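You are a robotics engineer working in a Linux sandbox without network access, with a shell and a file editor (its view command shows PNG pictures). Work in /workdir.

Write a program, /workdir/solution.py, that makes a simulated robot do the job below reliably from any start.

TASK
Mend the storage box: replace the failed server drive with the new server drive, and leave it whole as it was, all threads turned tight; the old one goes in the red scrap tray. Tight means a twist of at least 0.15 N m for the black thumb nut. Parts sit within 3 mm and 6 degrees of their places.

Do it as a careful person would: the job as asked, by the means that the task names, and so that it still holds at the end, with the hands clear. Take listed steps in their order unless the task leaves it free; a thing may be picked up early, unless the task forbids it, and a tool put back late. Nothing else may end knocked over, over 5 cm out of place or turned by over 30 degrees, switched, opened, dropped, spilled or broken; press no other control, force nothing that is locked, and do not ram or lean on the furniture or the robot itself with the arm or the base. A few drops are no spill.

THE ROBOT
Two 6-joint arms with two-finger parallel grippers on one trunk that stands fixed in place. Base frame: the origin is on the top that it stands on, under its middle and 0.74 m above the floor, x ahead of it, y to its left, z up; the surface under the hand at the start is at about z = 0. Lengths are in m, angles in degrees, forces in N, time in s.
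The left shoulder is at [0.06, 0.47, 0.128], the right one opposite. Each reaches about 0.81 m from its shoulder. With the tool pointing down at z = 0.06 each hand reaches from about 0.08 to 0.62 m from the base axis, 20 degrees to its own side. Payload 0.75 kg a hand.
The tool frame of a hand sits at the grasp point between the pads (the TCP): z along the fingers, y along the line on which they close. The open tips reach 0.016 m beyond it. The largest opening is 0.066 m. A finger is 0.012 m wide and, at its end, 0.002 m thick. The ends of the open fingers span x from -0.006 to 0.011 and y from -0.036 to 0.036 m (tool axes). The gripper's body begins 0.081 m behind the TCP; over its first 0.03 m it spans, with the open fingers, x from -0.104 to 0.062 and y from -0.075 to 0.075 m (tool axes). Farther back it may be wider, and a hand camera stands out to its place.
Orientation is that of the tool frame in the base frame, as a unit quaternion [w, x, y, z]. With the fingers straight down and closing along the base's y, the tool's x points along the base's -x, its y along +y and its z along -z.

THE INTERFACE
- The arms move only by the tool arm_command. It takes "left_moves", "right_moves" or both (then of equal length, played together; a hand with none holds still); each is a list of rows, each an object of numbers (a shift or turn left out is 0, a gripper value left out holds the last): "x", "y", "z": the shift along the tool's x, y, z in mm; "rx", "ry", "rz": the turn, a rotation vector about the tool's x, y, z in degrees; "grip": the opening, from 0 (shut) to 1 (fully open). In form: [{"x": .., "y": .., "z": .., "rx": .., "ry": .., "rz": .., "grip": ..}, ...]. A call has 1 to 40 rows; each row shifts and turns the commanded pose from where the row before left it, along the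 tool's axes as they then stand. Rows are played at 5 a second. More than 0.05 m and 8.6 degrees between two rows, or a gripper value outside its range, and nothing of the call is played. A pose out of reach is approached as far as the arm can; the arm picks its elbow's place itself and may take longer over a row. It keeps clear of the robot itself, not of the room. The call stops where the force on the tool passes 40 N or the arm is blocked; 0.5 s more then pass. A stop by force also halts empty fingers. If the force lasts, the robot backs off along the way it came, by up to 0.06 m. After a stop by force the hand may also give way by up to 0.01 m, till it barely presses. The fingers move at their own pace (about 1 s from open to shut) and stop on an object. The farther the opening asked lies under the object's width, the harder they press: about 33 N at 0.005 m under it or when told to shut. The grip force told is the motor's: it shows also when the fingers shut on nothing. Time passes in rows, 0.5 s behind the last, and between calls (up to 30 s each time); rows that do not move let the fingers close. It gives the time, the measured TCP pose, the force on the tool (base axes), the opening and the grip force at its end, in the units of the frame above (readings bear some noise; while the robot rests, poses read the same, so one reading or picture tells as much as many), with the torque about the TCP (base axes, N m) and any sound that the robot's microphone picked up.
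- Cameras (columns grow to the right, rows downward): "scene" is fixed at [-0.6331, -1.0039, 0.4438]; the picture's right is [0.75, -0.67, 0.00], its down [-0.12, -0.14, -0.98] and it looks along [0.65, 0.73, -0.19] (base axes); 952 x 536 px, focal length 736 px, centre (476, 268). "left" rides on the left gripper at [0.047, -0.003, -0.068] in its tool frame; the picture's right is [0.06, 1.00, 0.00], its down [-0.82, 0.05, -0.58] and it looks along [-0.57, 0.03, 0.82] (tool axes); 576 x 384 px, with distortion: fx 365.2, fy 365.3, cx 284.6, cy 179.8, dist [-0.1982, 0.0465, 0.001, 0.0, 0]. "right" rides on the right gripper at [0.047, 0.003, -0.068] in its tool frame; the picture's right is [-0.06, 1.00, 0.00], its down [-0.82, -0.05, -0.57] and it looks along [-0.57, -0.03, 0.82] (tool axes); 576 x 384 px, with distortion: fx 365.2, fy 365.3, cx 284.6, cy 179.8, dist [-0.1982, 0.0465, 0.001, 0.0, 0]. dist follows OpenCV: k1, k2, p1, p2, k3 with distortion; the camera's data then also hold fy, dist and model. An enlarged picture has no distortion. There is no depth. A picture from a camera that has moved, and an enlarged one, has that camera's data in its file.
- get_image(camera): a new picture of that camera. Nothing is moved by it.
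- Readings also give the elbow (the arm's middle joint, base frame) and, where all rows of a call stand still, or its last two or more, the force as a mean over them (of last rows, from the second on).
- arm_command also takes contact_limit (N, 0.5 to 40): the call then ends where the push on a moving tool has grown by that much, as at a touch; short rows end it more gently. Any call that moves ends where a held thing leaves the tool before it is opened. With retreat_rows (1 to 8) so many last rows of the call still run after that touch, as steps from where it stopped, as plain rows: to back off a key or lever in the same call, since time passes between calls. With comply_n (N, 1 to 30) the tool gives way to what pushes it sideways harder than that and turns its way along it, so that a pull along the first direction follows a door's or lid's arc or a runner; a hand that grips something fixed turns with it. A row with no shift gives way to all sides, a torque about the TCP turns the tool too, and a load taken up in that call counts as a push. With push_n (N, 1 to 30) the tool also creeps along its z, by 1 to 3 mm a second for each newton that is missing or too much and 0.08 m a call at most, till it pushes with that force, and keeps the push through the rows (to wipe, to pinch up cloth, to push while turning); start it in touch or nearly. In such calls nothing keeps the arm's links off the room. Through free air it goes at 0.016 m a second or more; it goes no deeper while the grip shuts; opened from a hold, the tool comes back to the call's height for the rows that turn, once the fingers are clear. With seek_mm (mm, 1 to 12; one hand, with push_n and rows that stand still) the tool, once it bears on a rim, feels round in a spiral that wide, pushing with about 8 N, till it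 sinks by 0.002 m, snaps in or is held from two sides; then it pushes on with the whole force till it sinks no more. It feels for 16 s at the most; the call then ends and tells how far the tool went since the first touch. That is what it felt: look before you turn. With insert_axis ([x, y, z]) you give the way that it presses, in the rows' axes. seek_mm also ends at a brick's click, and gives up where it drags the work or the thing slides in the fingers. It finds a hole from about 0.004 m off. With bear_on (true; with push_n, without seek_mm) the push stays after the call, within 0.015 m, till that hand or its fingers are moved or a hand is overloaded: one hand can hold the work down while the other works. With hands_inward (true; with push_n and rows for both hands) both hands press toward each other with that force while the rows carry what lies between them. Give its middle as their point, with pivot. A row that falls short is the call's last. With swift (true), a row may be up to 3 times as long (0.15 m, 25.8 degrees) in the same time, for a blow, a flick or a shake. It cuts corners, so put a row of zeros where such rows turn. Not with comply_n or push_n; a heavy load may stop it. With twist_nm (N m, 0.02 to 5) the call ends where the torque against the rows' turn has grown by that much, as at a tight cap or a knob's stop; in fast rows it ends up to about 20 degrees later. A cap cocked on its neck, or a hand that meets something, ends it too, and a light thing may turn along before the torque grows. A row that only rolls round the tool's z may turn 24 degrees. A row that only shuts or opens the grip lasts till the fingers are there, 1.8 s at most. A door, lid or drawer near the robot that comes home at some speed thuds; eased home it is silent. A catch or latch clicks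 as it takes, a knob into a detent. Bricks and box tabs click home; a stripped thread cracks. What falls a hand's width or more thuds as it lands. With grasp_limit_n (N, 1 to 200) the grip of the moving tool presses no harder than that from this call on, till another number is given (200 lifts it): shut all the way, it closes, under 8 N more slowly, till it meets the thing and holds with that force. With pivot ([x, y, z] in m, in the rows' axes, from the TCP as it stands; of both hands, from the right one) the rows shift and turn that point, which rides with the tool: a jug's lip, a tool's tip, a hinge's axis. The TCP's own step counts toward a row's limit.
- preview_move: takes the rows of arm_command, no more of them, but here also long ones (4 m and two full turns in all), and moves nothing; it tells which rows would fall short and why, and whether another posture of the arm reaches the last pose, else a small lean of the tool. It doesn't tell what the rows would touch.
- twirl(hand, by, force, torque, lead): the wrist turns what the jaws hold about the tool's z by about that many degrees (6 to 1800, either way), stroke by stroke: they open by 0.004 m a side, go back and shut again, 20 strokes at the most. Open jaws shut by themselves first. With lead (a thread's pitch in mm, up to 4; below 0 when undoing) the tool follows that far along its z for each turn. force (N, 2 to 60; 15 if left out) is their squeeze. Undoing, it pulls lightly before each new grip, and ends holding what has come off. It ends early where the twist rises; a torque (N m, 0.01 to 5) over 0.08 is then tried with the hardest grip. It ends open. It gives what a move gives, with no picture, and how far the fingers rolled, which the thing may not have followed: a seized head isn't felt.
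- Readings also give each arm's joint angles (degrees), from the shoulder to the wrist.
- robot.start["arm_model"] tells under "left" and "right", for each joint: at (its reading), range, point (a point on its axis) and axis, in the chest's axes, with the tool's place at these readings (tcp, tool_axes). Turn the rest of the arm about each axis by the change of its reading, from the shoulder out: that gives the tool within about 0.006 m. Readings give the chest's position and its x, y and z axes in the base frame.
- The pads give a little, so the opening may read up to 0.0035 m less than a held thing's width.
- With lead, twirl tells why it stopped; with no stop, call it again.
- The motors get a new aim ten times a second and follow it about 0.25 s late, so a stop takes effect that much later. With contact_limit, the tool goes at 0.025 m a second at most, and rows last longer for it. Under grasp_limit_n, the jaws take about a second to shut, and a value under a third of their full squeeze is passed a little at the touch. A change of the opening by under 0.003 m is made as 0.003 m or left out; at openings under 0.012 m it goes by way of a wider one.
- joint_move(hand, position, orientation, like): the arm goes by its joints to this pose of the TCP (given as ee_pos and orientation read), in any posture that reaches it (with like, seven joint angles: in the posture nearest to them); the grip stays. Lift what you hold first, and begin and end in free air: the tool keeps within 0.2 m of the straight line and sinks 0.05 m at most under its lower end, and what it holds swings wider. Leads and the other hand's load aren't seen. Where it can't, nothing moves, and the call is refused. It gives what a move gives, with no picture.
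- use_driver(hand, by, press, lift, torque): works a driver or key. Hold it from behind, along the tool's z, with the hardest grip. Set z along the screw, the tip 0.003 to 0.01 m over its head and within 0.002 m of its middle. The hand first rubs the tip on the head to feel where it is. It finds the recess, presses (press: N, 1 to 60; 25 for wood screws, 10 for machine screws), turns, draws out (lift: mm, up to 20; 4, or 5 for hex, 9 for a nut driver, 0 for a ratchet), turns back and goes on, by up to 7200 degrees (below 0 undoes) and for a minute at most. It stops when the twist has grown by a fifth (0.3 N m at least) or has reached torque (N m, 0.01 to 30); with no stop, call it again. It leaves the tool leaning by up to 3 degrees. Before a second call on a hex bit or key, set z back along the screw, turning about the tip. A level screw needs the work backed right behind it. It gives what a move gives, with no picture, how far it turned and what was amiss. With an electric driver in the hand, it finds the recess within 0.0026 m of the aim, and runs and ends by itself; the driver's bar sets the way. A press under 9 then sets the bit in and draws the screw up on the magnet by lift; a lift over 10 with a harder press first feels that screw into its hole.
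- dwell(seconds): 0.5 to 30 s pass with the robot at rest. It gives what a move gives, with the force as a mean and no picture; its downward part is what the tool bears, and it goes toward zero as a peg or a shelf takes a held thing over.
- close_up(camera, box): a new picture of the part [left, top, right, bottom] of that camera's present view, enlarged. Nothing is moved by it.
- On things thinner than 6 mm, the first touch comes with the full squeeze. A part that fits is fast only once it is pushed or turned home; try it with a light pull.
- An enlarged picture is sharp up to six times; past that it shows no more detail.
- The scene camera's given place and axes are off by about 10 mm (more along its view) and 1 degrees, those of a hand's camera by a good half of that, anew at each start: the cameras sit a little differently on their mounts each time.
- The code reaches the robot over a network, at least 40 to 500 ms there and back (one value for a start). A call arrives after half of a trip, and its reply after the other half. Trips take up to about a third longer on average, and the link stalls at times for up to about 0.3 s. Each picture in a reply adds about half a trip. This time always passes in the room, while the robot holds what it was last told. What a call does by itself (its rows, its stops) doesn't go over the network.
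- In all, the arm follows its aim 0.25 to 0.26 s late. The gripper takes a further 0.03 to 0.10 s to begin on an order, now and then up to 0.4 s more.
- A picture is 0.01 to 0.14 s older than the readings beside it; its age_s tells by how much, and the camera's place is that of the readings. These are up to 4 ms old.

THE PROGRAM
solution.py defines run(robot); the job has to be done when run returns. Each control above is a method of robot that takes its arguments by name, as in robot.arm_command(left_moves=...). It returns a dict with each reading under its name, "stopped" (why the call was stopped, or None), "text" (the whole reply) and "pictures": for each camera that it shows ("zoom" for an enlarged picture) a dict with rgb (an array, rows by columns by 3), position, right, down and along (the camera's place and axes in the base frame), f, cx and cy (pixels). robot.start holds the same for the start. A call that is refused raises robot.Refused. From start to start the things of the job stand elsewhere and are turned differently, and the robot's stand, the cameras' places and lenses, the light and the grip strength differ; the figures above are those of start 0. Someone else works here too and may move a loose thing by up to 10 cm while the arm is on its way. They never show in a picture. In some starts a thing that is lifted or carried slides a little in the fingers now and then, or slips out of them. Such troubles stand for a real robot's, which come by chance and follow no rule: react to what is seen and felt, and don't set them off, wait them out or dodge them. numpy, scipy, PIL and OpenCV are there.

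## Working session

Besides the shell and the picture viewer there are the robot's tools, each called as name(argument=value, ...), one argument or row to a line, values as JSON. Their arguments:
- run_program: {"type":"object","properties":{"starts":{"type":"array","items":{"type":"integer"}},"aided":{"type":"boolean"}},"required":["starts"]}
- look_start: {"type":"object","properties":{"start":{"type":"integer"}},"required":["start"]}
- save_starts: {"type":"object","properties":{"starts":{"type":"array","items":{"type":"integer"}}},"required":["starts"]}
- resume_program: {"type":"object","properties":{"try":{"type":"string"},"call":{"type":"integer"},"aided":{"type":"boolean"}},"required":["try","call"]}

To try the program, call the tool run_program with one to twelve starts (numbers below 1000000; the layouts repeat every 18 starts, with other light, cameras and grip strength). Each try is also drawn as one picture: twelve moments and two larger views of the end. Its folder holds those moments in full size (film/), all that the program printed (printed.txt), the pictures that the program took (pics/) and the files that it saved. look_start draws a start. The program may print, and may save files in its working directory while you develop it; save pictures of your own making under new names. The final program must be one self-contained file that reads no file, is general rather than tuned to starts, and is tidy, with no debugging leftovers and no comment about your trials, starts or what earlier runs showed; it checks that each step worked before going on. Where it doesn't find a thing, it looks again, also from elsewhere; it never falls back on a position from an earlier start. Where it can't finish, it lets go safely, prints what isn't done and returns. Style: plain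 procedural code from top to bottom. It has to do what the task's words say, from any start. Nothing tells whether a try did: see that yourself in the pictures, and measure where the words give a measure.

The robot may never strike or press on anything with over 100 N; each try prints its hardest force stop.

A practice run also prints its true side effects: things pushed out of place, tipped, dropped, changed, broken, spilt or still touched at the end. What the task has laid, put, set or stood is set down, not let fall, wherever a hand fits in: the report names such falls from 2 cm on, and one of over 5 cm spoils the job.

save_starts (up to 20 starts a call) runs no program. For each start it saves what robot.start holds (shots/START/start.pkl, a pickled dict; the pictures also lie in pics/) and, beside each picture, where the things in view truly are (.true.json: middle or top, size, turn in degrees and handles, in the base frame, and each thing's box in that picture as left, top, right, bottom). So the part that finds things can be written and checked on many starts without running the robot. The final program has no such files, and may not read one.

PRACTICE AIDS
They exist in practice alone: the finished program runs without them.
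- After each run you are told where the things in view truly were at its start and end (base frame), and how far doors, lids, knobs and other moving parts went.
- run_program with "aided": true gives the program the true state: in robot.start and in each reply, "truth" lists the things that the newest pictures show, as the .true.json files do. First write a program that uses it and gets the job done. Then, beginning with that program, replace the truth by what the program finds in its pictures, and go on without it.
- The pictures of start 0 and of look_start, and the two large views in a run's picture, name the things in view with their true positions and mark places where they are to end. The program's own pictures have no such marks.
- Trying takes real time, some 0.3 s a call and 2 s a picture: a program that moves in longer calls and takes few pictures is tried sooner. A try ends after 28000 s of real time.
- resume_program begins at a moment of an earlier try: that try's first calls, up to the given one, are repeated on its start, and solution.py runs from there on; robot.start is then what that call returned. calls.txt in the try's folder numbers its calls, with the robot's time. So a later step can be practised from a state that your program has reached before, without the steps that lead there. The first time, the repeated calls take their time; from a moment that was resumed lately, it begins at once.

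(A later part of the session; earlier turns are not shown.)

```bash
cd /workdir; ls; wc -l dev/p*.py
```

```text
dev
pics
runs
shots
solution.py
start0
  128 dev/p1_geom.py
  115 dev/p2_model.py
  214 dev/p3_see.py
  151 dev/p4_filter.py
  167 dev/p5_move.py
  152 dev/p6_find.py
  226 dev/p7_plan.py
  458 dev/p8_skills.py
   92 dev/p9_job.py
   10 dev/plot.py
 1713 total
```

```bash
cd /workdir; cat dev/p1_geom.py dev/p2_model.py
```

```text
"""Replace the failed drive of the storage box and put the box together again.

The hand cameras do all the finding. Every picture is matched against edge models of the parts, and a
Kalman filter keeps both the places of the parts and the errors of the arms' readings up to date.
Lengths are in metres and angles in degrees; small offsets are six numbers in millimetres and degrees.
"""
import itertools

import cv2
import numpy as np
from scipy.spatial.transform import Rotation

SIDE = {"left": 1, "right": -1}
OTHER = {"left": "right", "right": "left"}
UPPER_ARM, FOREARM, HAND, ELBOW_BEND = 0.30594, 0.3, 0.1998, 11.31
JOINT_LOW = np.array([-100, -95, 27, -150, 12, -171])
JOINT_HIGH = np.array([100, 66, 165, 150, 122, 171])
ORIGIN = np.zeros(3)

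S = {}  # all that the program knows during a run


class Trouble(Exception):
    """A step could not be done."""


# ---------------------------------------------------------------- geometry

def rot(vector):
    return cv2.Rodrigues(np.radians(np.asarray(vector, float)))[0]


def rotvec(R):
    return Rotation.from_matrix(R).as_rotvec(degrees=True)


def frame(place=ORIGIN, R=None):
    T = np.eye(4)
    T[:3, 3] = place
    if R is not None:
        T[:3, :3] = R
    return T


def flat(x, y, yaw, z=0.0):
    return frame([x, y, z], rot([0, 0, yaw]))


def inv(T):
    return frame(-T[:3, :3].T @ T[:3, 3], T[:3, :3].T)


def apply(T, points):
    return np.asarray(points, float) @ T[:3, :3].T + T[:3, 3]


def unit(v):
    return v / (np.linalg.norm(v, axis=-1, keepdims=True) + 1e-12)


def heading(T):
    return np.degrees(np.arctan2(T[1, 0], T[0, 0]))


def raised(T, height):
    return frame([0, 0, height]) @ T


def gap(A, B):
    """How far A lies from B, in base axes."""
    return np.r_[(A[:3, 3] - B[:3, 3]) * 1000, rotvec(A[:3, :3] @ B[:3, :3].T)]


def nudge(x, centre=ORIGIN):
    """The small motion x, turning about centre."""
    R = rot(x[3:])
    return frame(centre - R @ centre + np.asarray(x[:3]) / 1000, R)


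def offset(A, B, centre=ORIGIN):
    """The nudge that takes A to B, in A's axes."""
    M = inv(A) @ B
    return np.r_[(apply(M, centre) - centre) * 1000, rotvec(M[:3, :3])]


def between(A, B, share):
    turn = rotvec(A[:3, :3].T @ B[:3, :3])
    return frame(A[:3, 3] + share * (B[:3, 3] - A[:3, 3]), A[:3, :3] @ rot(share * turn))


def downward(place, yaw, lean=0.0):
    """A tool pose with the camera looking toward yaw; lean swings the wrist back to the camera's side."""
    return frame(place, rot([0, 0, yaw]) @ rot([0, -lean, 0]) @ np.diag([-1, 1, -1]))


def shoulder(hand):
    return np.array([0.06, 0.47 * SIDE[hand], 0.128])


def forward(hand, q):
    s = SIDE[hand]
    R = rot([0, 0, -s * q[0]])
    p = shoulder(hand) + R @ rot([0, q[1] + ELBOW_BEND, 0]) @ [0, 0, UPPER_ARM]
    R = R @ rot([0, q[1] + q[2], 0])
    p = p + R @ [0, 0, FOREARM]
    R = R @ rot([0, 0, -s * q[3]]) @ rot([0, q[4], 0]) @ rot([0, 0, -s * q[5]])
    return frame(p + R @ [0, 0, HAND], R)


def inverse(hand, T):
    """Joint angles, elbow up, for a tool pose; the arm is stretched toward a pose that is too far."""
    s = SIDE[hand]
    w = T[:3, 3] - HAND * T[:3, 2] - shoulder(hand)
    d = np.clip(np.linalg.norm(w), 0.05, UPPER_ARM + FOREARM - 1e-5)
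    base = -s * np.degrees(np.arctan2(w[1], w[0]))
    slope = np.degrees(np.arctan2(np.hypot(w[0], w[1]), w[2]))
    upper = slope - np.degrees(np.arccos((UPPER_ARM**2 + d * d - FOREARM**2) / (2 * UPPER_ARM * d)))
    fore = slope + np.degrees(np.arccos((FOREARM**2 + d * d - UPPER_ARM**2) / (2 * FOREARM * d)))
    M = (rot([0, 0, -s * base]) @ rot([0, fore, 0])).T @ T[:3, :3]
    wrist = np.degrees([-s * np.arctan2(M[1, 2], M[0, 2]), np.arccos(np.clip(M[2, 2], -1, 1)),
                        -s * np.arctan2(M[2, 1], -M[2, 0])])
    return np.r_[base, upper - ELBOW_BEND, fore - upper + ELBOW_BEND, wrist]


def joint_jacobian(hand, q):
    T = forward(hand, q)
    return np.array([gap(forward(hand, q + e), T) * 100 for e in np.eye(6) * 0.01]).T


# ---------------------------------------------------------------- models of the parts, in millimetres
# The box's frame: x along it, to the right for one who faces its front; y to its back; z up from the table.

TONE = {"dark": 0.1, "blue": 0.4, "red": 0.4, "orange": 0.45, "grey": 0.5, "table": 0.6, "light": 0.9}
FINGER = np.array([[15.1, 26.3, -28], [8.6, -0.23, 15], [-2.7, 0.33, 16.4], [-16.7, 3.43, -33]]) / 1000
KNUCKLE = np.array([[-24, 5, -58], [-10, 60, -60], [22, 60, -50], [22, 45, -28]]) / 1000
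FIT_FLOOR = np.array([0.15, 0.15, 0.15, 0.08, 0.08, 0.08])  # no match is trusted further than this
DEPTH_FLOOR = 0.005  # nor, along the line of sight, further than this share of the distance
ROD = 0.09


def box(x0, x1, y0, y1, z0, z1, colour):
    return "box", np.array([min(x0, x1), min(y0, y1), z0, max(x0, x1), max(y0, y1), z1]) / 1000, colour


def lump(*sizes):
    """A box with rounded edges: it hides things, but its outline is too vague to measure by."""
    return ("lump",) + box(*sizes)[1:]


def cylinder(x, y, radius, z0, z1, colour):
    return "cylinder", np.array([x, y, radius, z0, z1]) / 1000, colour


def disc(x, y, radius, z, colour):
    return "disc", np.array([x, y, radius, z - 0.02, z + 0.02]) / 1000, colour


def basin(x, y, wall, floor, height, colour):
    return ([box(-x, x, (y - wall) * s, y * s, 0, height, colour) for s in BOTH]
            + [box((x - wall) * s, x * s, -y, y, 0, height, colour) for s in BOTH]
            + [box(1 - x, x - 1, 1 - y, y - 1, 0, floor, colour)])


def drive(stripe):
    return [box(-7.5, 7.5, -35, 35, 0, 100, "dark"), box(7.4, 7.55, -35, 35, 0, 99.9, "grey"),
            box(-6.1, 6.1, -31, 31, 99.9, 100.05, stripe)]


def gripper(opening):
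    y = 500 * opening
    fingers = [box(-x, x, -y - wide, y + wide, z0, z1, "dark") for x, wide, z0, z1 in ((24, 33, -81, -20), (14, 21, -20, 0), (11, 9, 0, 16))]
    rail, wrist = box(-42, 42, -75, 75, -115, -78, "dark"), box(-45, 45, -45, 45, -230, -115, "dark")
    return fingers + [rail, wrist, box(-108, -30, -30, 30, -165, -90, "dark"), box(25, 66, -22, 22, -100, -60, "dark")]


def shifted(solids, T):
    """The solids of a part that sits squarely at T."""
    moved = []
    for kind, g, colour in solids:
        if len(g) == 6:
            corners = apply(frame(T[:3, 3], np.round(T[:3, :3])), g.reshape(2, 3))
            moved.append((kind, np.r_[corners.min(0), corners.max(0)], colour))
        else:
            moved.append((kind, np.r_[apply(T, [g[0], g[1], 0])[:2], g[2], g[3:] + T[2, 3]], colour))
    return moved


def bounds(solid):
    g = solid[1]
    return g.reshape(2, 3) if len(g) == 6 else np.array([np.r_[g[:2] - g[2], g[3]], np.r_[g[:2] + g[2], g[4]]])


def lattice(solids, step):
    """Points that fill the solids, about a step apart."""
    return np.vstack([list(itertools.product(*[np.linspace(a, b, int((b - a) / step) + 2) for a, b in bounds(solid).T]))
                      for solid in solids])


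BOTH = (1, -1)
NUTS, BAYS = ("left nut", "right nut"), ("drive 1", "drive 2", "drive 3", "drive 4")
MODEL = {
    "chassis": [box(-109.8, 109.8, -51.7, 51.7, 0, 67.5, "dark")] + [cylinder(90 * s, 0, 2.5, 67.5, 156.5, "grey") for s in BOTH],
    "hood": [box(-110, 110, -52, 52, 0, 83, "light"), lump(-36, 36, -8, 8, 101, 112, "dark")]
            + [lump(24 * s, 36 * s, -7.5, 7.5, 83, 101, "dark") for s in BOTH],
    "bridge": [box(-100, 100, -26, 26, 0, 3, "light")]
              + [box(1.2 * s, 50.6 * s, -24.8, 24.8, 3, 17.5, "dark") for s in BOTH]
              + [disc(26 * s, 0, 5.3, 17.6, "light") for s in BOTH] + [cylinder(90 * s, 0, 7.9, 3, 18, "light") for s in BOTH],
    "bar": [box(-100, 100, -12, 12, 2, 14, "orange")],
    "tray": basin(70, 85, 5, 4, 35, "red"),
    "holder": [box(-22, 22, -50, 50, 0, 4, "dark"), box(-12, 12, -40, 40, 4, 30, "dark")],
    "old drive": drive("red"),
    **{name: drive("blue") for name in BAYS + ("new drive",)},
    **{name: [cylinder(0, 0, 11.9, 2.5, 15, "dark")] for name in NUTS},
}
SEAT = {"hood": frame([0, 0, 0.068]), "bridge": frame([0, 0, 0.130]), "bar": frame([0, 0, 0.116]),
        "left nut": frame([-ROD, 0, 0.151]), "right nut": frame([ROD, 0, 0.151]),
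        **{name: frame([0.036 * k - 0.054, 0, 0.016]) for k, name in enumerate(BAYS)}}

FULL_OPENING = 0.066
GRIPPER, FOREARM_SHAPE = gripper(FULL_OPENING), [box(-35, 35, -35, 35, -300, 30, "dark")]
GRIPPER_POINTS, FOREARM_POINTS = lattice(GRIPPER, 0.03), lattice(FOREARM_SHAPE, 0.04)

# How each part is taken: the grasp point's height over its foot, the tool's turns and leans, how far aside of the middle
# it may be held at need, the opening before the grip, the width in it, and the lift that frees the part from the box.
GRIP = {
    "hood": dict(height=0.103, turns=(0, 180), leans=(0, 10, 20, 30, -10), aside=0, opening=0.045, width=0.0155, lift=0.10),
    "bridge": dict(height=0.0195, turns=(0, 180), leans=(0, 10, -10), aside=0.026, opening=0.066, width=0.051, lift=0.04),
    "bar": dict(height=0.0185, turns=(0, 180), leans=(0, 10, -10), aside=0.06, opening=0.04, width=0.023, lift=0.055),
    **{name: dict(height=0.096, turns=(90, -90), leans=(0, 10, 20, 30, -10), aside=0, opening=0.024, width=0.0145, lift=0.11)
       for name in ("old drive", "new drive")},
    **{name: dict(height=0.0195, turns=range(0, 360, 30), leans=(0,), aside=0, opening=0.04, width=0.022, lift=0.02)
       for name in NUTS},
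}
PAD = 0.01  # how far beyond the TCP the pads bear on a part
FULL_TRAY = [box(-45, 45, -70, 70, 0, 105, "red")]  # the room that the old drive may take up in the tray
OPEN_POINTS = {name: lattice(gripper(grip["opening"]), 0.025) for name, grip in GRIP.items()}
ON_RODS = {"bar": 0.039, "bridge": 0.027, "hood": 0.008}  # how far over its seat each would lie on the rods' tips
STROKE, PITCH, TIGHT = 300, 0.0008, 0.21  # the twist aimed at has a margin over the 0.15 N m asked for

SLACK = np.array([0.04, 0.03, 0.04, 0.1, 0.07, 0.1])
STIFFNESS = np.array([0.75, 4.4, 3.6, 0.9, 1.9, 0.31])
FIXED, SEATED = np.zeros(6), np.array([0.4, 0.4, 0.2, 0.1, 0.1, 0.2])
AREA, CELL, HIGHEST = np.array([[-0.15, -1.0], [0.75, 1.0]]), 0.005, 0.28
```

```bash
cd /workdir; cat dev/p5_move.py
```

```text
# ---------------------------------------------------------------- moving the arms
# A joint only follows once its aim leads it by its dead band. For each arm the program keeps the joint
# readings q, the lead that the aim has at present, and the bands, which it learns on the way.

def read_pose(reply, hand):
    w, x, y, z = reply[hand + "_orientation"]
    return frame(reply[hand + "_ee_pos"], Rotation.from_quat([x, y, z, w]).as_matrix())


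def note_joints(hand, q):
    """Each joint that has moved takes up its slack anew."""
    travel = np.abs(q - S[hand].get("q", q))
    moved = S["block"][hand + " slack"][travel > 0.12]
    S["P"][moved], S["P"][:, moved], S["x"][moved] = 0, 0, 0
    loosen(hand + " slack", SLACK * (travel > 0.12))
    loosen(hand + " offset", 0.06 * SLACK * np.sqrt(travel.max()))
    S[hand]["q"] = q


def take_reply(reply):
    """Note the readings of a reply; the rounded joint angles are refined with the tool's pose."""
    S["reply"] = reply
    for hand in SIDE:
        q = np.delete(np.array(reply[hand + "_joint angles"], float), 2)
        J = joint_jacobian(hand, q)
        note_joints(hand, q + np.linalg.solve(J.T @ J + 2 * np.eye(6), J.T @ gap(read_pose(reply, hand), forward(hand, q))))
        S[hand]["width"] = reply[hand + "_gripper_width"]
    return reply


def begin(robot):
    S.clear()
    S.update(robot=robot, x=np.zeros(0), P=np.zeros((0, 0)), block={}, parts={}, heard="", seat=dict(SEAT), running={}, barred=[])
    for hand in SIDE:
        pic = robot.start["pictures"][hand]
        axes = Rotation.from_matrix(np.array([pic["right"], pic["down"], pic["along"]]).T).as_matrix()
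        S[hand] = {"mount": inv(read_pose(robot.start, hand)) @ frame(pic["position"], axes), "lead": np.zeros(6),
                   "band": np.array([0.33, 0.5, 0.42, 0.18, 0.1, 0.36]), "doubt": np.array([np.diag([0.16, 0.01])] * 6)}
        add_block(hand + " offset", [1, 0.6, 0.8, 2.2, 2.2, 3])
        add_block(hand + " slack", SLACK)
        add_block(hand + " sag", [0, 0.2, 0.4, 0, 0.2, 0], [0, 0.1, 0.4, 0, 0.1, 0])
        add_block(hand + " camera", [2, 2, 5.5, 0.6, 0.6, 0.6])
    take_reply(robot.start)


def readings_for(hand, T):
    """The joint readings at which the tool truly stands at T."""
    q = inverse(hand, T)
    return q - joint_error(hand, q)


def margin(hand, T):
    """By how many degrees a pose keeps off the nearest limit of a joint."""
    q = readings_for(hand, T)
    return min((q - JOINT_LOW).min(), (JOINT_HIGH - q).min())


def leaning_on(hand, force):
    """The lead of the joints that makes the tool push with a force."""
    return joint_jacobian(hand, S[hand]["q"])[:3].T @ force * (0.18 / np.pi) / STIFFNESS


def rows_through(hand, aims):
    poses = [forward(hand, q) for q in aims]
    return [dict(zip(("x", "y", "z", "rx", "ry", "rz"), offset(A, B).tolist())) for A, B in zip(poses, poses[1:])]


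def command(hand, rows, free=True, **options):
    """Send rows to an arm; tells whether they were stopped, which is a trouble if the way was meant to be free."""
    stopped = take_reply(S["robot"].arm_command(**{hand + "_moves": rows}, **options))["stopped"]
    S["heard"] += S["reply"]["text"].partition("heard:")[2].partition("\n")[0]
    for arm in (S["left"], S["right"]) if stopped else ():
        arm["lead"] = np.zeros(6)
        arm["doubt"][:, 0, 0] += 0.1
    for name in riders(hand):
        if abs(S[hand]["width"] - GRIP[name]["width"]) > 0.005:
            hand_to(name, None, [10, 10, 10, 5, 5, 5])
            raise Trouble("the %s has slipped out of the fingers" % name)
    if stopped and free:
        raise Trouble("the %s arm was stopped: %s" % (hand, stopped))
    return bool(stopped)


def play(hand, path, opening=None, free=True, **options):
    """Run through a list of joint readings, leading each joint by its band; tells why it stopped, if it did."""
    arm = S[hand]
    aims, goal, way = [arm["q"] + arm["lead"]], arm["q"], np.zeros(6)
    for q in path:
        moves = np.abs(q - goal) > 0.03
        way, goal = np.where(moves, np.sign(q - goal), way), np.where(moves, q, goal)
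        aims.append(goal + arm["band"] * way)
    aims += [aims[-1], goal]
    rows = rows_through(hand, aims)
    if opening is not None:
        rows[0]["grip"] = opening / FULL_OPENING
    distance = np.abs(goal - arm["q"]).max()
    if command(hand, rows, free, **options):
        return S["reply"]["stopped"]
    arm["lead"] = goal - arm["q"]
    for j in range(6) if free else ():
        doubt = arm["doubt"][j]
        doubt += np.diag([0.001 + (0.015 * distance)**2, 0.00002 + (0.001 * distance)**2])
        if way[j]:
            sense = np.array([1, way[j]])
            gain = doubt @ sense / (sense @ doubt @ sense + 0.14**2)
            doubt -= np.outer(gain, sense @ doubt)
            bias, wider = gain * (goal[j] - arm["q"][j])
            arm["lead"][j] -= bias
            arm["band"][j] = np.clip(arm["band"][j] + wider, 0.03, 1.2)
    return None


def line(hand, T, step=20.0, **options):
    """Move the tool along a straight line, step millimetres a row."""
    A = where(hand)
    way = gap(T, A)
    n = int(np.clip(np.ceil(max(np.linalg.norm(way[:3]) / step, np.linalg.norm(way[3:]) / 6)), 1, 35))
    shares = np.arange(1, n + 1) / n
    if n > 1:
        shares = np.r_[0.3 / n, shares[:-1], 1 - 0.3 / n, 1]
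    return play(hand, [readings_for(hand, between(A, T, s)) for s in shares], **options)


def swing(hand, poses, opening=None):
    """Move through free air by the joints, from pose to pose."""
    knots = [S[hand]["q"]] + [readings_for(hand, T) for T in poses]
    fine = np.vstack([np.linspace(a, b, 20) for a, b in zip(knots, knots[1:])])
    steps = [np.linalg.norm(gap(forward(hand, a), forward(hand, b)).reshape(2, 3), axis=1) for a, b in zip(fine, fine[1:])]
    rows = np.r_[0, np.cumsum((np.array(steps) / [28, 6.5]).max(1))]
    n = int(rows[-1]) + 2
    path = np.array([np.interp(np.r_[0.3, np.arange(1, n), n - 0.3, n] / n * rows[-1], rows, joint) for joint in fine.T]).T
    for part in np.array_split(path, len(path) // 36 + 1):
        play(hand, part, opening)


def settle(hand, goal, limits, point=ORIGIN, tries=8):
    """Bring a point of the tool within limits (base axes) of where the tool pose goal() has it."""
    arm = S[hand]
    for attempt in range(tries + 1):
        now = where(hand) @ frame(point)
        miss = gap(goal() @ frame(point), now) / limits
        if np.abs(miss).max() < 1 or attempt == tries:
            return np.abs(miss).max()
        J = joint_jacobian(hand, arm["q"])
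        J[:3] += np.cross(np.radians(J[3:].T), (now[:3, 3] - where(hand)[:3, 3]) * 1000).T
        J /= np.asarray(limits, float)[:, None]
        best = (np.inf, None)
        for used in itertools.product((0, 1), repeat=6):
            A = J * used
            step = np.linalg.solve(A.T @ A + 0.05 * np.eye(6), A.T @ miss)
            cost = np.sum((miss - A @ step)**2) + np.sum((0.1 * A)**2)
            if any(used) and cost < best[0]:
                best = (cost, step)
        play(hand, [arm["q"] + best[1] / max(1, np.abs(best[1]).max() / 2.5)])


def set_grip(hand, opening):
    command(hand, [{"grip": min(opening / FULL_OPENING, 1)}])
    return S[hand]["width"]


def roll(hand, turn, pause=0):
    """Turn the tool about its own axis, clockwise seen from above; gives the twist that it then bears."""
    n = int(np.ceil(abs(turn) / 22))
    command(hand, [{"rz": turn / n}] * n + [{"rz": 0}] * pause)
    return -read_pose(S["reply"], hand)[:3, 2] @ S["reply"][hand + "_torque"]
```

```bash
cd /workdir; cat dev/p7_plan.py
```

```text
# ---------------------------------------------------------------- planning ways, views, grasps and free spots

def arm_frames(hand, q):
    """The poses of the tool and of the forearm's end."""
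    T = forward(hand, q)
    return T, frame(T[:3, 3] - HAND * T[:3, 2], rot([0, 0, -SIDE[hand] * q[0]]) @ rot([0, q[1] + q[2], 0]))


def terrain(rim, without=(), arm=None):
    """The heights of all that stands on the table, and of an arm that is in the way, widened by a rim."""
    heights = S["heights"]
    for name in S["parts"]:
        if name not in without:
            heights = stamp(heights, MODEL[name], where(name))
    if arm:
        for solids, T in zip((GRIPPER, FOREARM_SHAPE), arm_frames(arm, inverse(arm, where(arm)))):
            heights = stamp(heights, solids, T)
    return widened(heights, rim)


def under(heights, points):
    cells = np.clip(np.round((points[:, :2] - AREA[0]) / CELL).astype(int), 0, np.array(heights.shape[::-1]) - 1)
    return heights[cells[:, 1], cells[:, 0]]


def room(hand, q, heights, load=GRIPPER_POINTS):
    """By how much each point of the forearm, and each given point of the tool, clears the heights."""
    tool, forearm = arm_frames(hand, q)
    points = np.vstack([apply(tool, load), apply(forearm, FOREARM_POINTS)])
    return points[:, 2] - under(heights, points)


def lifted(hand, T, height):
    """The pose raised toward a height, as far as the arm reaches."""
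    rises = np.arange(height - T[2, 3], 0, -0.005)
    return next((raised(T, rise) for rise in rises if margin(hand, raised(T, rise)) > 0), T)


def route(hand, goal, rim=0.02):
    """Four poses, from over the start to over the goal, through which the arm can swing freely; None if there are none."""
    heights = terrain(rim, riders(hand), OTHER[hand])
    load = np.vstack([GRIPPER_POINTS] + [apply(inv(where(hand)) @ where(n), lattice(MODEL[n], 0.025)) for n in riders(hand)])
    levels = np.arange(0.13 + load[:, 2].max(), 0.42, 0.02)
    ends = [[inverse(hand, lifted(hand, T, height)) for T in (where(hand), goal)] for height in levels]
    rng, best = np.random.default_rng(0), (np.inf, 0, np.zeros((2, 3)), [], 0.0)
    for attempt in range(250):
        k, detours = attempt, best[2]
        if attempt >= len(levels):
            k = np.clip(best[1] + rng.integers(-1, 2), 0, len(levels) - 1)
            detours = detours + rng.normal(size=(2, 3)) * [0.03, 0.03, 20] * rng.random() * 2
        way = list(np.linspace(*ends[k], 4))
        for i, (x, y, turn) in enumerate(detours, 1):
            T = forward(hand, way[i])
            T = frame([x, y, max(levels[k] - T[2, 3], 0)]) @ T @ flat(0, 0, turn)
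            way[i] = np.clip(inverse(hand, T), JOINT_LOW + 6, JOINT_HIGH - 6)
        free = np.array([room(hand, q, heights, load) for a, b in zip(way, way[1:]) for q in np.linspace(a, b, 10)])
        lack = np.maximum(0.02 - free, 0).sum()
        if lack < best[0]:
            best = (lack, k, detours, way, free.min())
        if lack == 0 or attempt > 40 and best[4] > 0:
            return [forward(hand, q) for q in best[3]]
    return route(hand, goal, 0.005) if rim > 0.005 else None


def travel(hand, goal, opening=None):
    """Go up, over all that is in the way, and down to a pose in free air."""
    step = gap(goal, where(hand))
    if np.linalg.norm(step[:2]) < 15 and np.linalg.norm(step[3:]) < 10:
        return line(hand, goal, opening=opening)
    poses = route(hand, goal)
    if not poses:
        raise Trouble("the %s arm has no free way" % hand)
    if poses[0][2, 3] - where(hand)[2, 3] > 0.003:
        line(hand, poses[0])
    swing(hand, poses[1:], opening)
    if poses[-1][2, 3] - goal[2, 3] > 0.003:
        line(hand, goal)
    if np.linalg.norm(gap(where(hand), goal)[:3]) > 20:
        raise Trouble("the %s arm falls short" % hand)


def upright(hand, place, turn):
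    """The tool straight down at a place, with the wrist turned so far from its middle."""
    out = np.asarray(place) - shoulder(hand)
    return downward(place, np.degrees(np.arctan2(out[1], out[0])) + turn)


def rest_pose(hand):
    return upright(hand, [0.26, 0.46 * SIDE[hand], 0.32], 0)


def park(hand):
    if np.linalg.norm(gap(where(hand), rest_pose(hand))[:3]) > 30:
        travel(hand, rest_pose(hand), FULL_OPENING)


def viewpoints(hand, target, distance, leans):
    """The poses in free air from which a hand's camera looks at a point."""
    heights, poses = terrain(0.04, arm=OTHER[hand]), []
    for yaw, lean, farther in itertools.product(range(0, 360, 20), leans, (0, 0.07)):
        T = downward(ORIGIN, yaw, lean)
        T[:3, 3] = target - apply(T @ S[hand]["mount"], np.array([0, -0.17, 1]) * (distance + farther))
        if margin(hand, T) > 3 and room(hand, inverse(hand, T), heights).min() > 0.03 and T[2, 3] > 0.15:
            poses.append(T)
    return poses


def edges_from(hand, T, name):
    """How many edge points of a part the hand's camera would show from a tool pose."""
    eye = inv(T @ S[hand]["mount"])
    return visible_edges(S[hand]["lens"], assembly(name), eye @ where(name), surroundings(hand, eye, name))[3].sum()


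def holds(name, spare=False):
    """The ways to hold a part, as tool poses in its frame, each with its drawback; spare ones are for tight corners."""
    grip = GRIP[name]
    leans, shifts = ((0, 15, -15, 30, -30), (0, grip["aside"], -grip["aside"])) if spare else (grip["leans"], (0,))
    return [(downward([shift, 0, grip["height"] - PAD], turn, lean) @ frame([0, 0, -PAD]), abs(lean) / 4 + 100 * abs(shift))
            for shift in set(shifts) for lean in leans for turn in grip["turns"]]


def obstacles(name, rim, extra=()):
    """What the gripper has to clear at a part: where that stands on the table, and where it sits in the box."""
    maps = [terrain(0, without) for without in ([name], [name, "chassis"] + riders("chassis"))]
    maps = [widened(stamp(heights, extra, where("tray")), rim) for heights in maps]
    return [np.where(heights > 0.002, heights, -1) for heights in maps]


def ease(hand, name, pose, hold, maps, lift=0.05):
    """How easily a hand holds a part at a pose and lifts it from there, up to 15; at 0 it only just can."""
    T, in_box = pose @ hold, pose[2, 3] > 0.012
    reach = min(margin(hand, T), margin(hand, raised(T, GRIP[name]["lift"] if in_box else lift)), 15)
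    return reach if reach < 0 else min(reach, 1000 * room(hand, inverse(hand, T), maps[int(in_box)], OPEN_POINTS[name]).min())


def distances(taken):
    return cv2.distanceTransform((~taken).astype(np.uint8), cv2.DIST_L2, 5) * CELL


def bare_places(hand, name):
    """The places on the table that a hand reaches, the roomiest first, and a map of how much bare table is round each."""
    heights, places = terrain(0, [name]), level(0, 0.02).reshape(-1, 3)
    space, clear = distances(heights > 0), distances(heights > 0.06)
    reach = np.linalg.norm(places[:, :2] - shoulder(hand)[:2], axis=1)
    worth = np.minimum(under(clear, places), 0.2) + np.minimum(under(space, places), 0.14) / 2
    worth -= np.linalg.norm(places - where("chassis")[:3, 3], axis=1) / 20 + np.maximum(np.abs(reach - 0.39) - 0.08, 0)
    good = (reach > 0.26) & (reach < 0.56) & (places[:, 0] > 0.05) & (under(space, places) > 0.025)
    return places[good][np.argsort(-worth[good])], space


def choose_grasp(name, pose, goals=()):
    """The best hand and hold for taking a part from a pose to one of the goals, with that goal; None if there is none."""
    elbow_room = {hand: np.log(1 + len(bare_places(hand, name)[0])) * (name in ON_RODS) for hand in SIDE}
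    for rim, spare in ((0.015, False), (0.01, False), (0.01, True), (0.005, False), (0.005, True)):
        maps, best = obstacles(name, rim), (-np.inf, None)
        for hand, (hold, drawback) in itertools.product(SIDE, holds(name, spare and not goals and pose[2, 3] < 0.012)):
            start = ease(hand, name, pose, hold, maps)
            for goal in (goals or [pose]) if start > 1 and (hand, name, S["parts"][name]["owner"]) not in S["barred"] else ():
                least = min(start, ease(hand, name, goal, hold, maps))
                worth = least - drawback - np.linalg.norm(pose[:3, 3] - shoulder(hand)) + 3 * elbow_room[hand]
                if least > 1 and worth > best[0]:
                    best = (worth, (hand, hold, goal))
        if best[1]:
            return best[1]
    return None


def free_spot(hand, name, goals=()):
    """A pose on the bare table for a held part; with goals, one from which a hand can take it to one of them."""
    hold, corners = inv(where(name)) @ where(hand), lattice(MODEL[name], 0.02)
    places, space = bare_places(hand, name)
    barred = []
    for rim, least in ((0.05, 10), (0.035, 6), (0.02, 2)):
        maps = obstacles(name, 0.01 + rim / 2, FULL_TRAY)
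        near = obstacles(name, 0.01)
        onward = [(taker, way) for taker in SIDE for way, _ in holds(name)
                  if any(ease(taker, name, goal, way, near) > least for goal in goals)]
        for place, yaw in itertools.product(places[under(space, places) > rim], range(0, 360, 30)):
            pose = flat(*place[:2], yaw)
            if (under(space, apply(pose, corners)).min() > rim and ease(hand, name, pose, hold, maps, 0.12) > least
                    and (not goals or any(ease(taker, name, pose, way, maps, 0.12) > least for taker, way in onward))
                    and all(np.linalg.norm(gap(pose, tried) / [80, 80, 80, 45, 45, 45]) > 1 for tried in barred)):
                if route(hand, raised(pose, 0.04) @ hold):
                    return pose
                barred.append(pose)
                if len(barred) % 5 == 0:
                    break
    raise Trouble("there is no free spot for the " + name)


def apart(points, solids, T):
    """The least distance between points and the solids at T."""
    local = apply(inv(T), points)
    return min(np.linalg.norm(local - np.clip(local, *bounds(solid)), axis=1).min() for solid in solids)


def run_up(T):
    """The poses through which a leaning tool comes in over the pose T."""
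    return [raised(T, 0.015) @ frame([0, 0, -back]) for back in (0.12, 0.06, 0)]


def pressing_pose(hand):
    """Where a hand's shut fingertips best hold the box down, on a sound drive or an end wall, while the other hand pulls."""
    shut, pulled = lattice(gripper(0), 0.015), S["seat"]["old drive"][0, 3]
    maps = [terrain(0.01, arm=OTHER[hand])] + [terrain(0.005)] * 2
    tool, forearm = arm_frames(OTHER[hand], inverse(OTHER[hand], where(OTHER[hand])))
    busy = [(gripper(0.015), tool), (gripper(0.015), raised(tool, 0.035)), (FOREARM_SHAPE, forearm)]
    ledges = [(SEAT[bay][0, 3], 0.116, 0.016, (45, 60), range(0, 360, 15)) for bay in BAYS if bay in S["parts"]]
    ledges += [(0.108 * s, 0.0705, 0.006, (60, 70), range(90 * s - 150, 90 * s - 29, 15)) for s in BOTH]
    best = (0, None)
    for (x, z, tip, leans, yaws), y in itertools.product(ledges, (-0.024, 0, 0.024)):
        leverage = min(min((0.18 + s * x) / (0.11 + s * pulled) for s in BOTH), (0.085 - abs(y)) / 0.052, 1.25)
        for yaw, lean, turn in itertools.product(yaws, leans, range(0, 360, 90)):
            T = where("chassis") @ downward([x, y, z], yaw, lean) @ flat(0, 0, turn) @ frame([-0.003, 0, -tip])
            way = run_up(T)
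            reach = margin(hand, T) > 2 and min(margin(hand, pose) for pose in way)
            if reach > 2 and all(room(hand, inverse(hand, pose), heights, shut).min() > 0 for pose, heights in zip(way, maps)):
                own = [apply(pose, shut) for pose in way] + [apply(arm_frames(hand, inverse(hand, T))[1], FOREARM_POINTS)]
                free = min(apart(np.vstack(own), solids, pose) for solids, pose in busy)
                worth = 40 * leverage + 500 * min(free, 0.03) + min(reach, 12) / 2
                if free > 0.006 and worth > best[0]:
                    best = (worth, T)
                    trace('press', 'lev %.2f free %.3f reach %.0f yaw %d lean %d turn %d x %d y %d' % (leverage, free, reach, yaw, lean, turn, x * 1000, y * 1000))
    return best[1]
```

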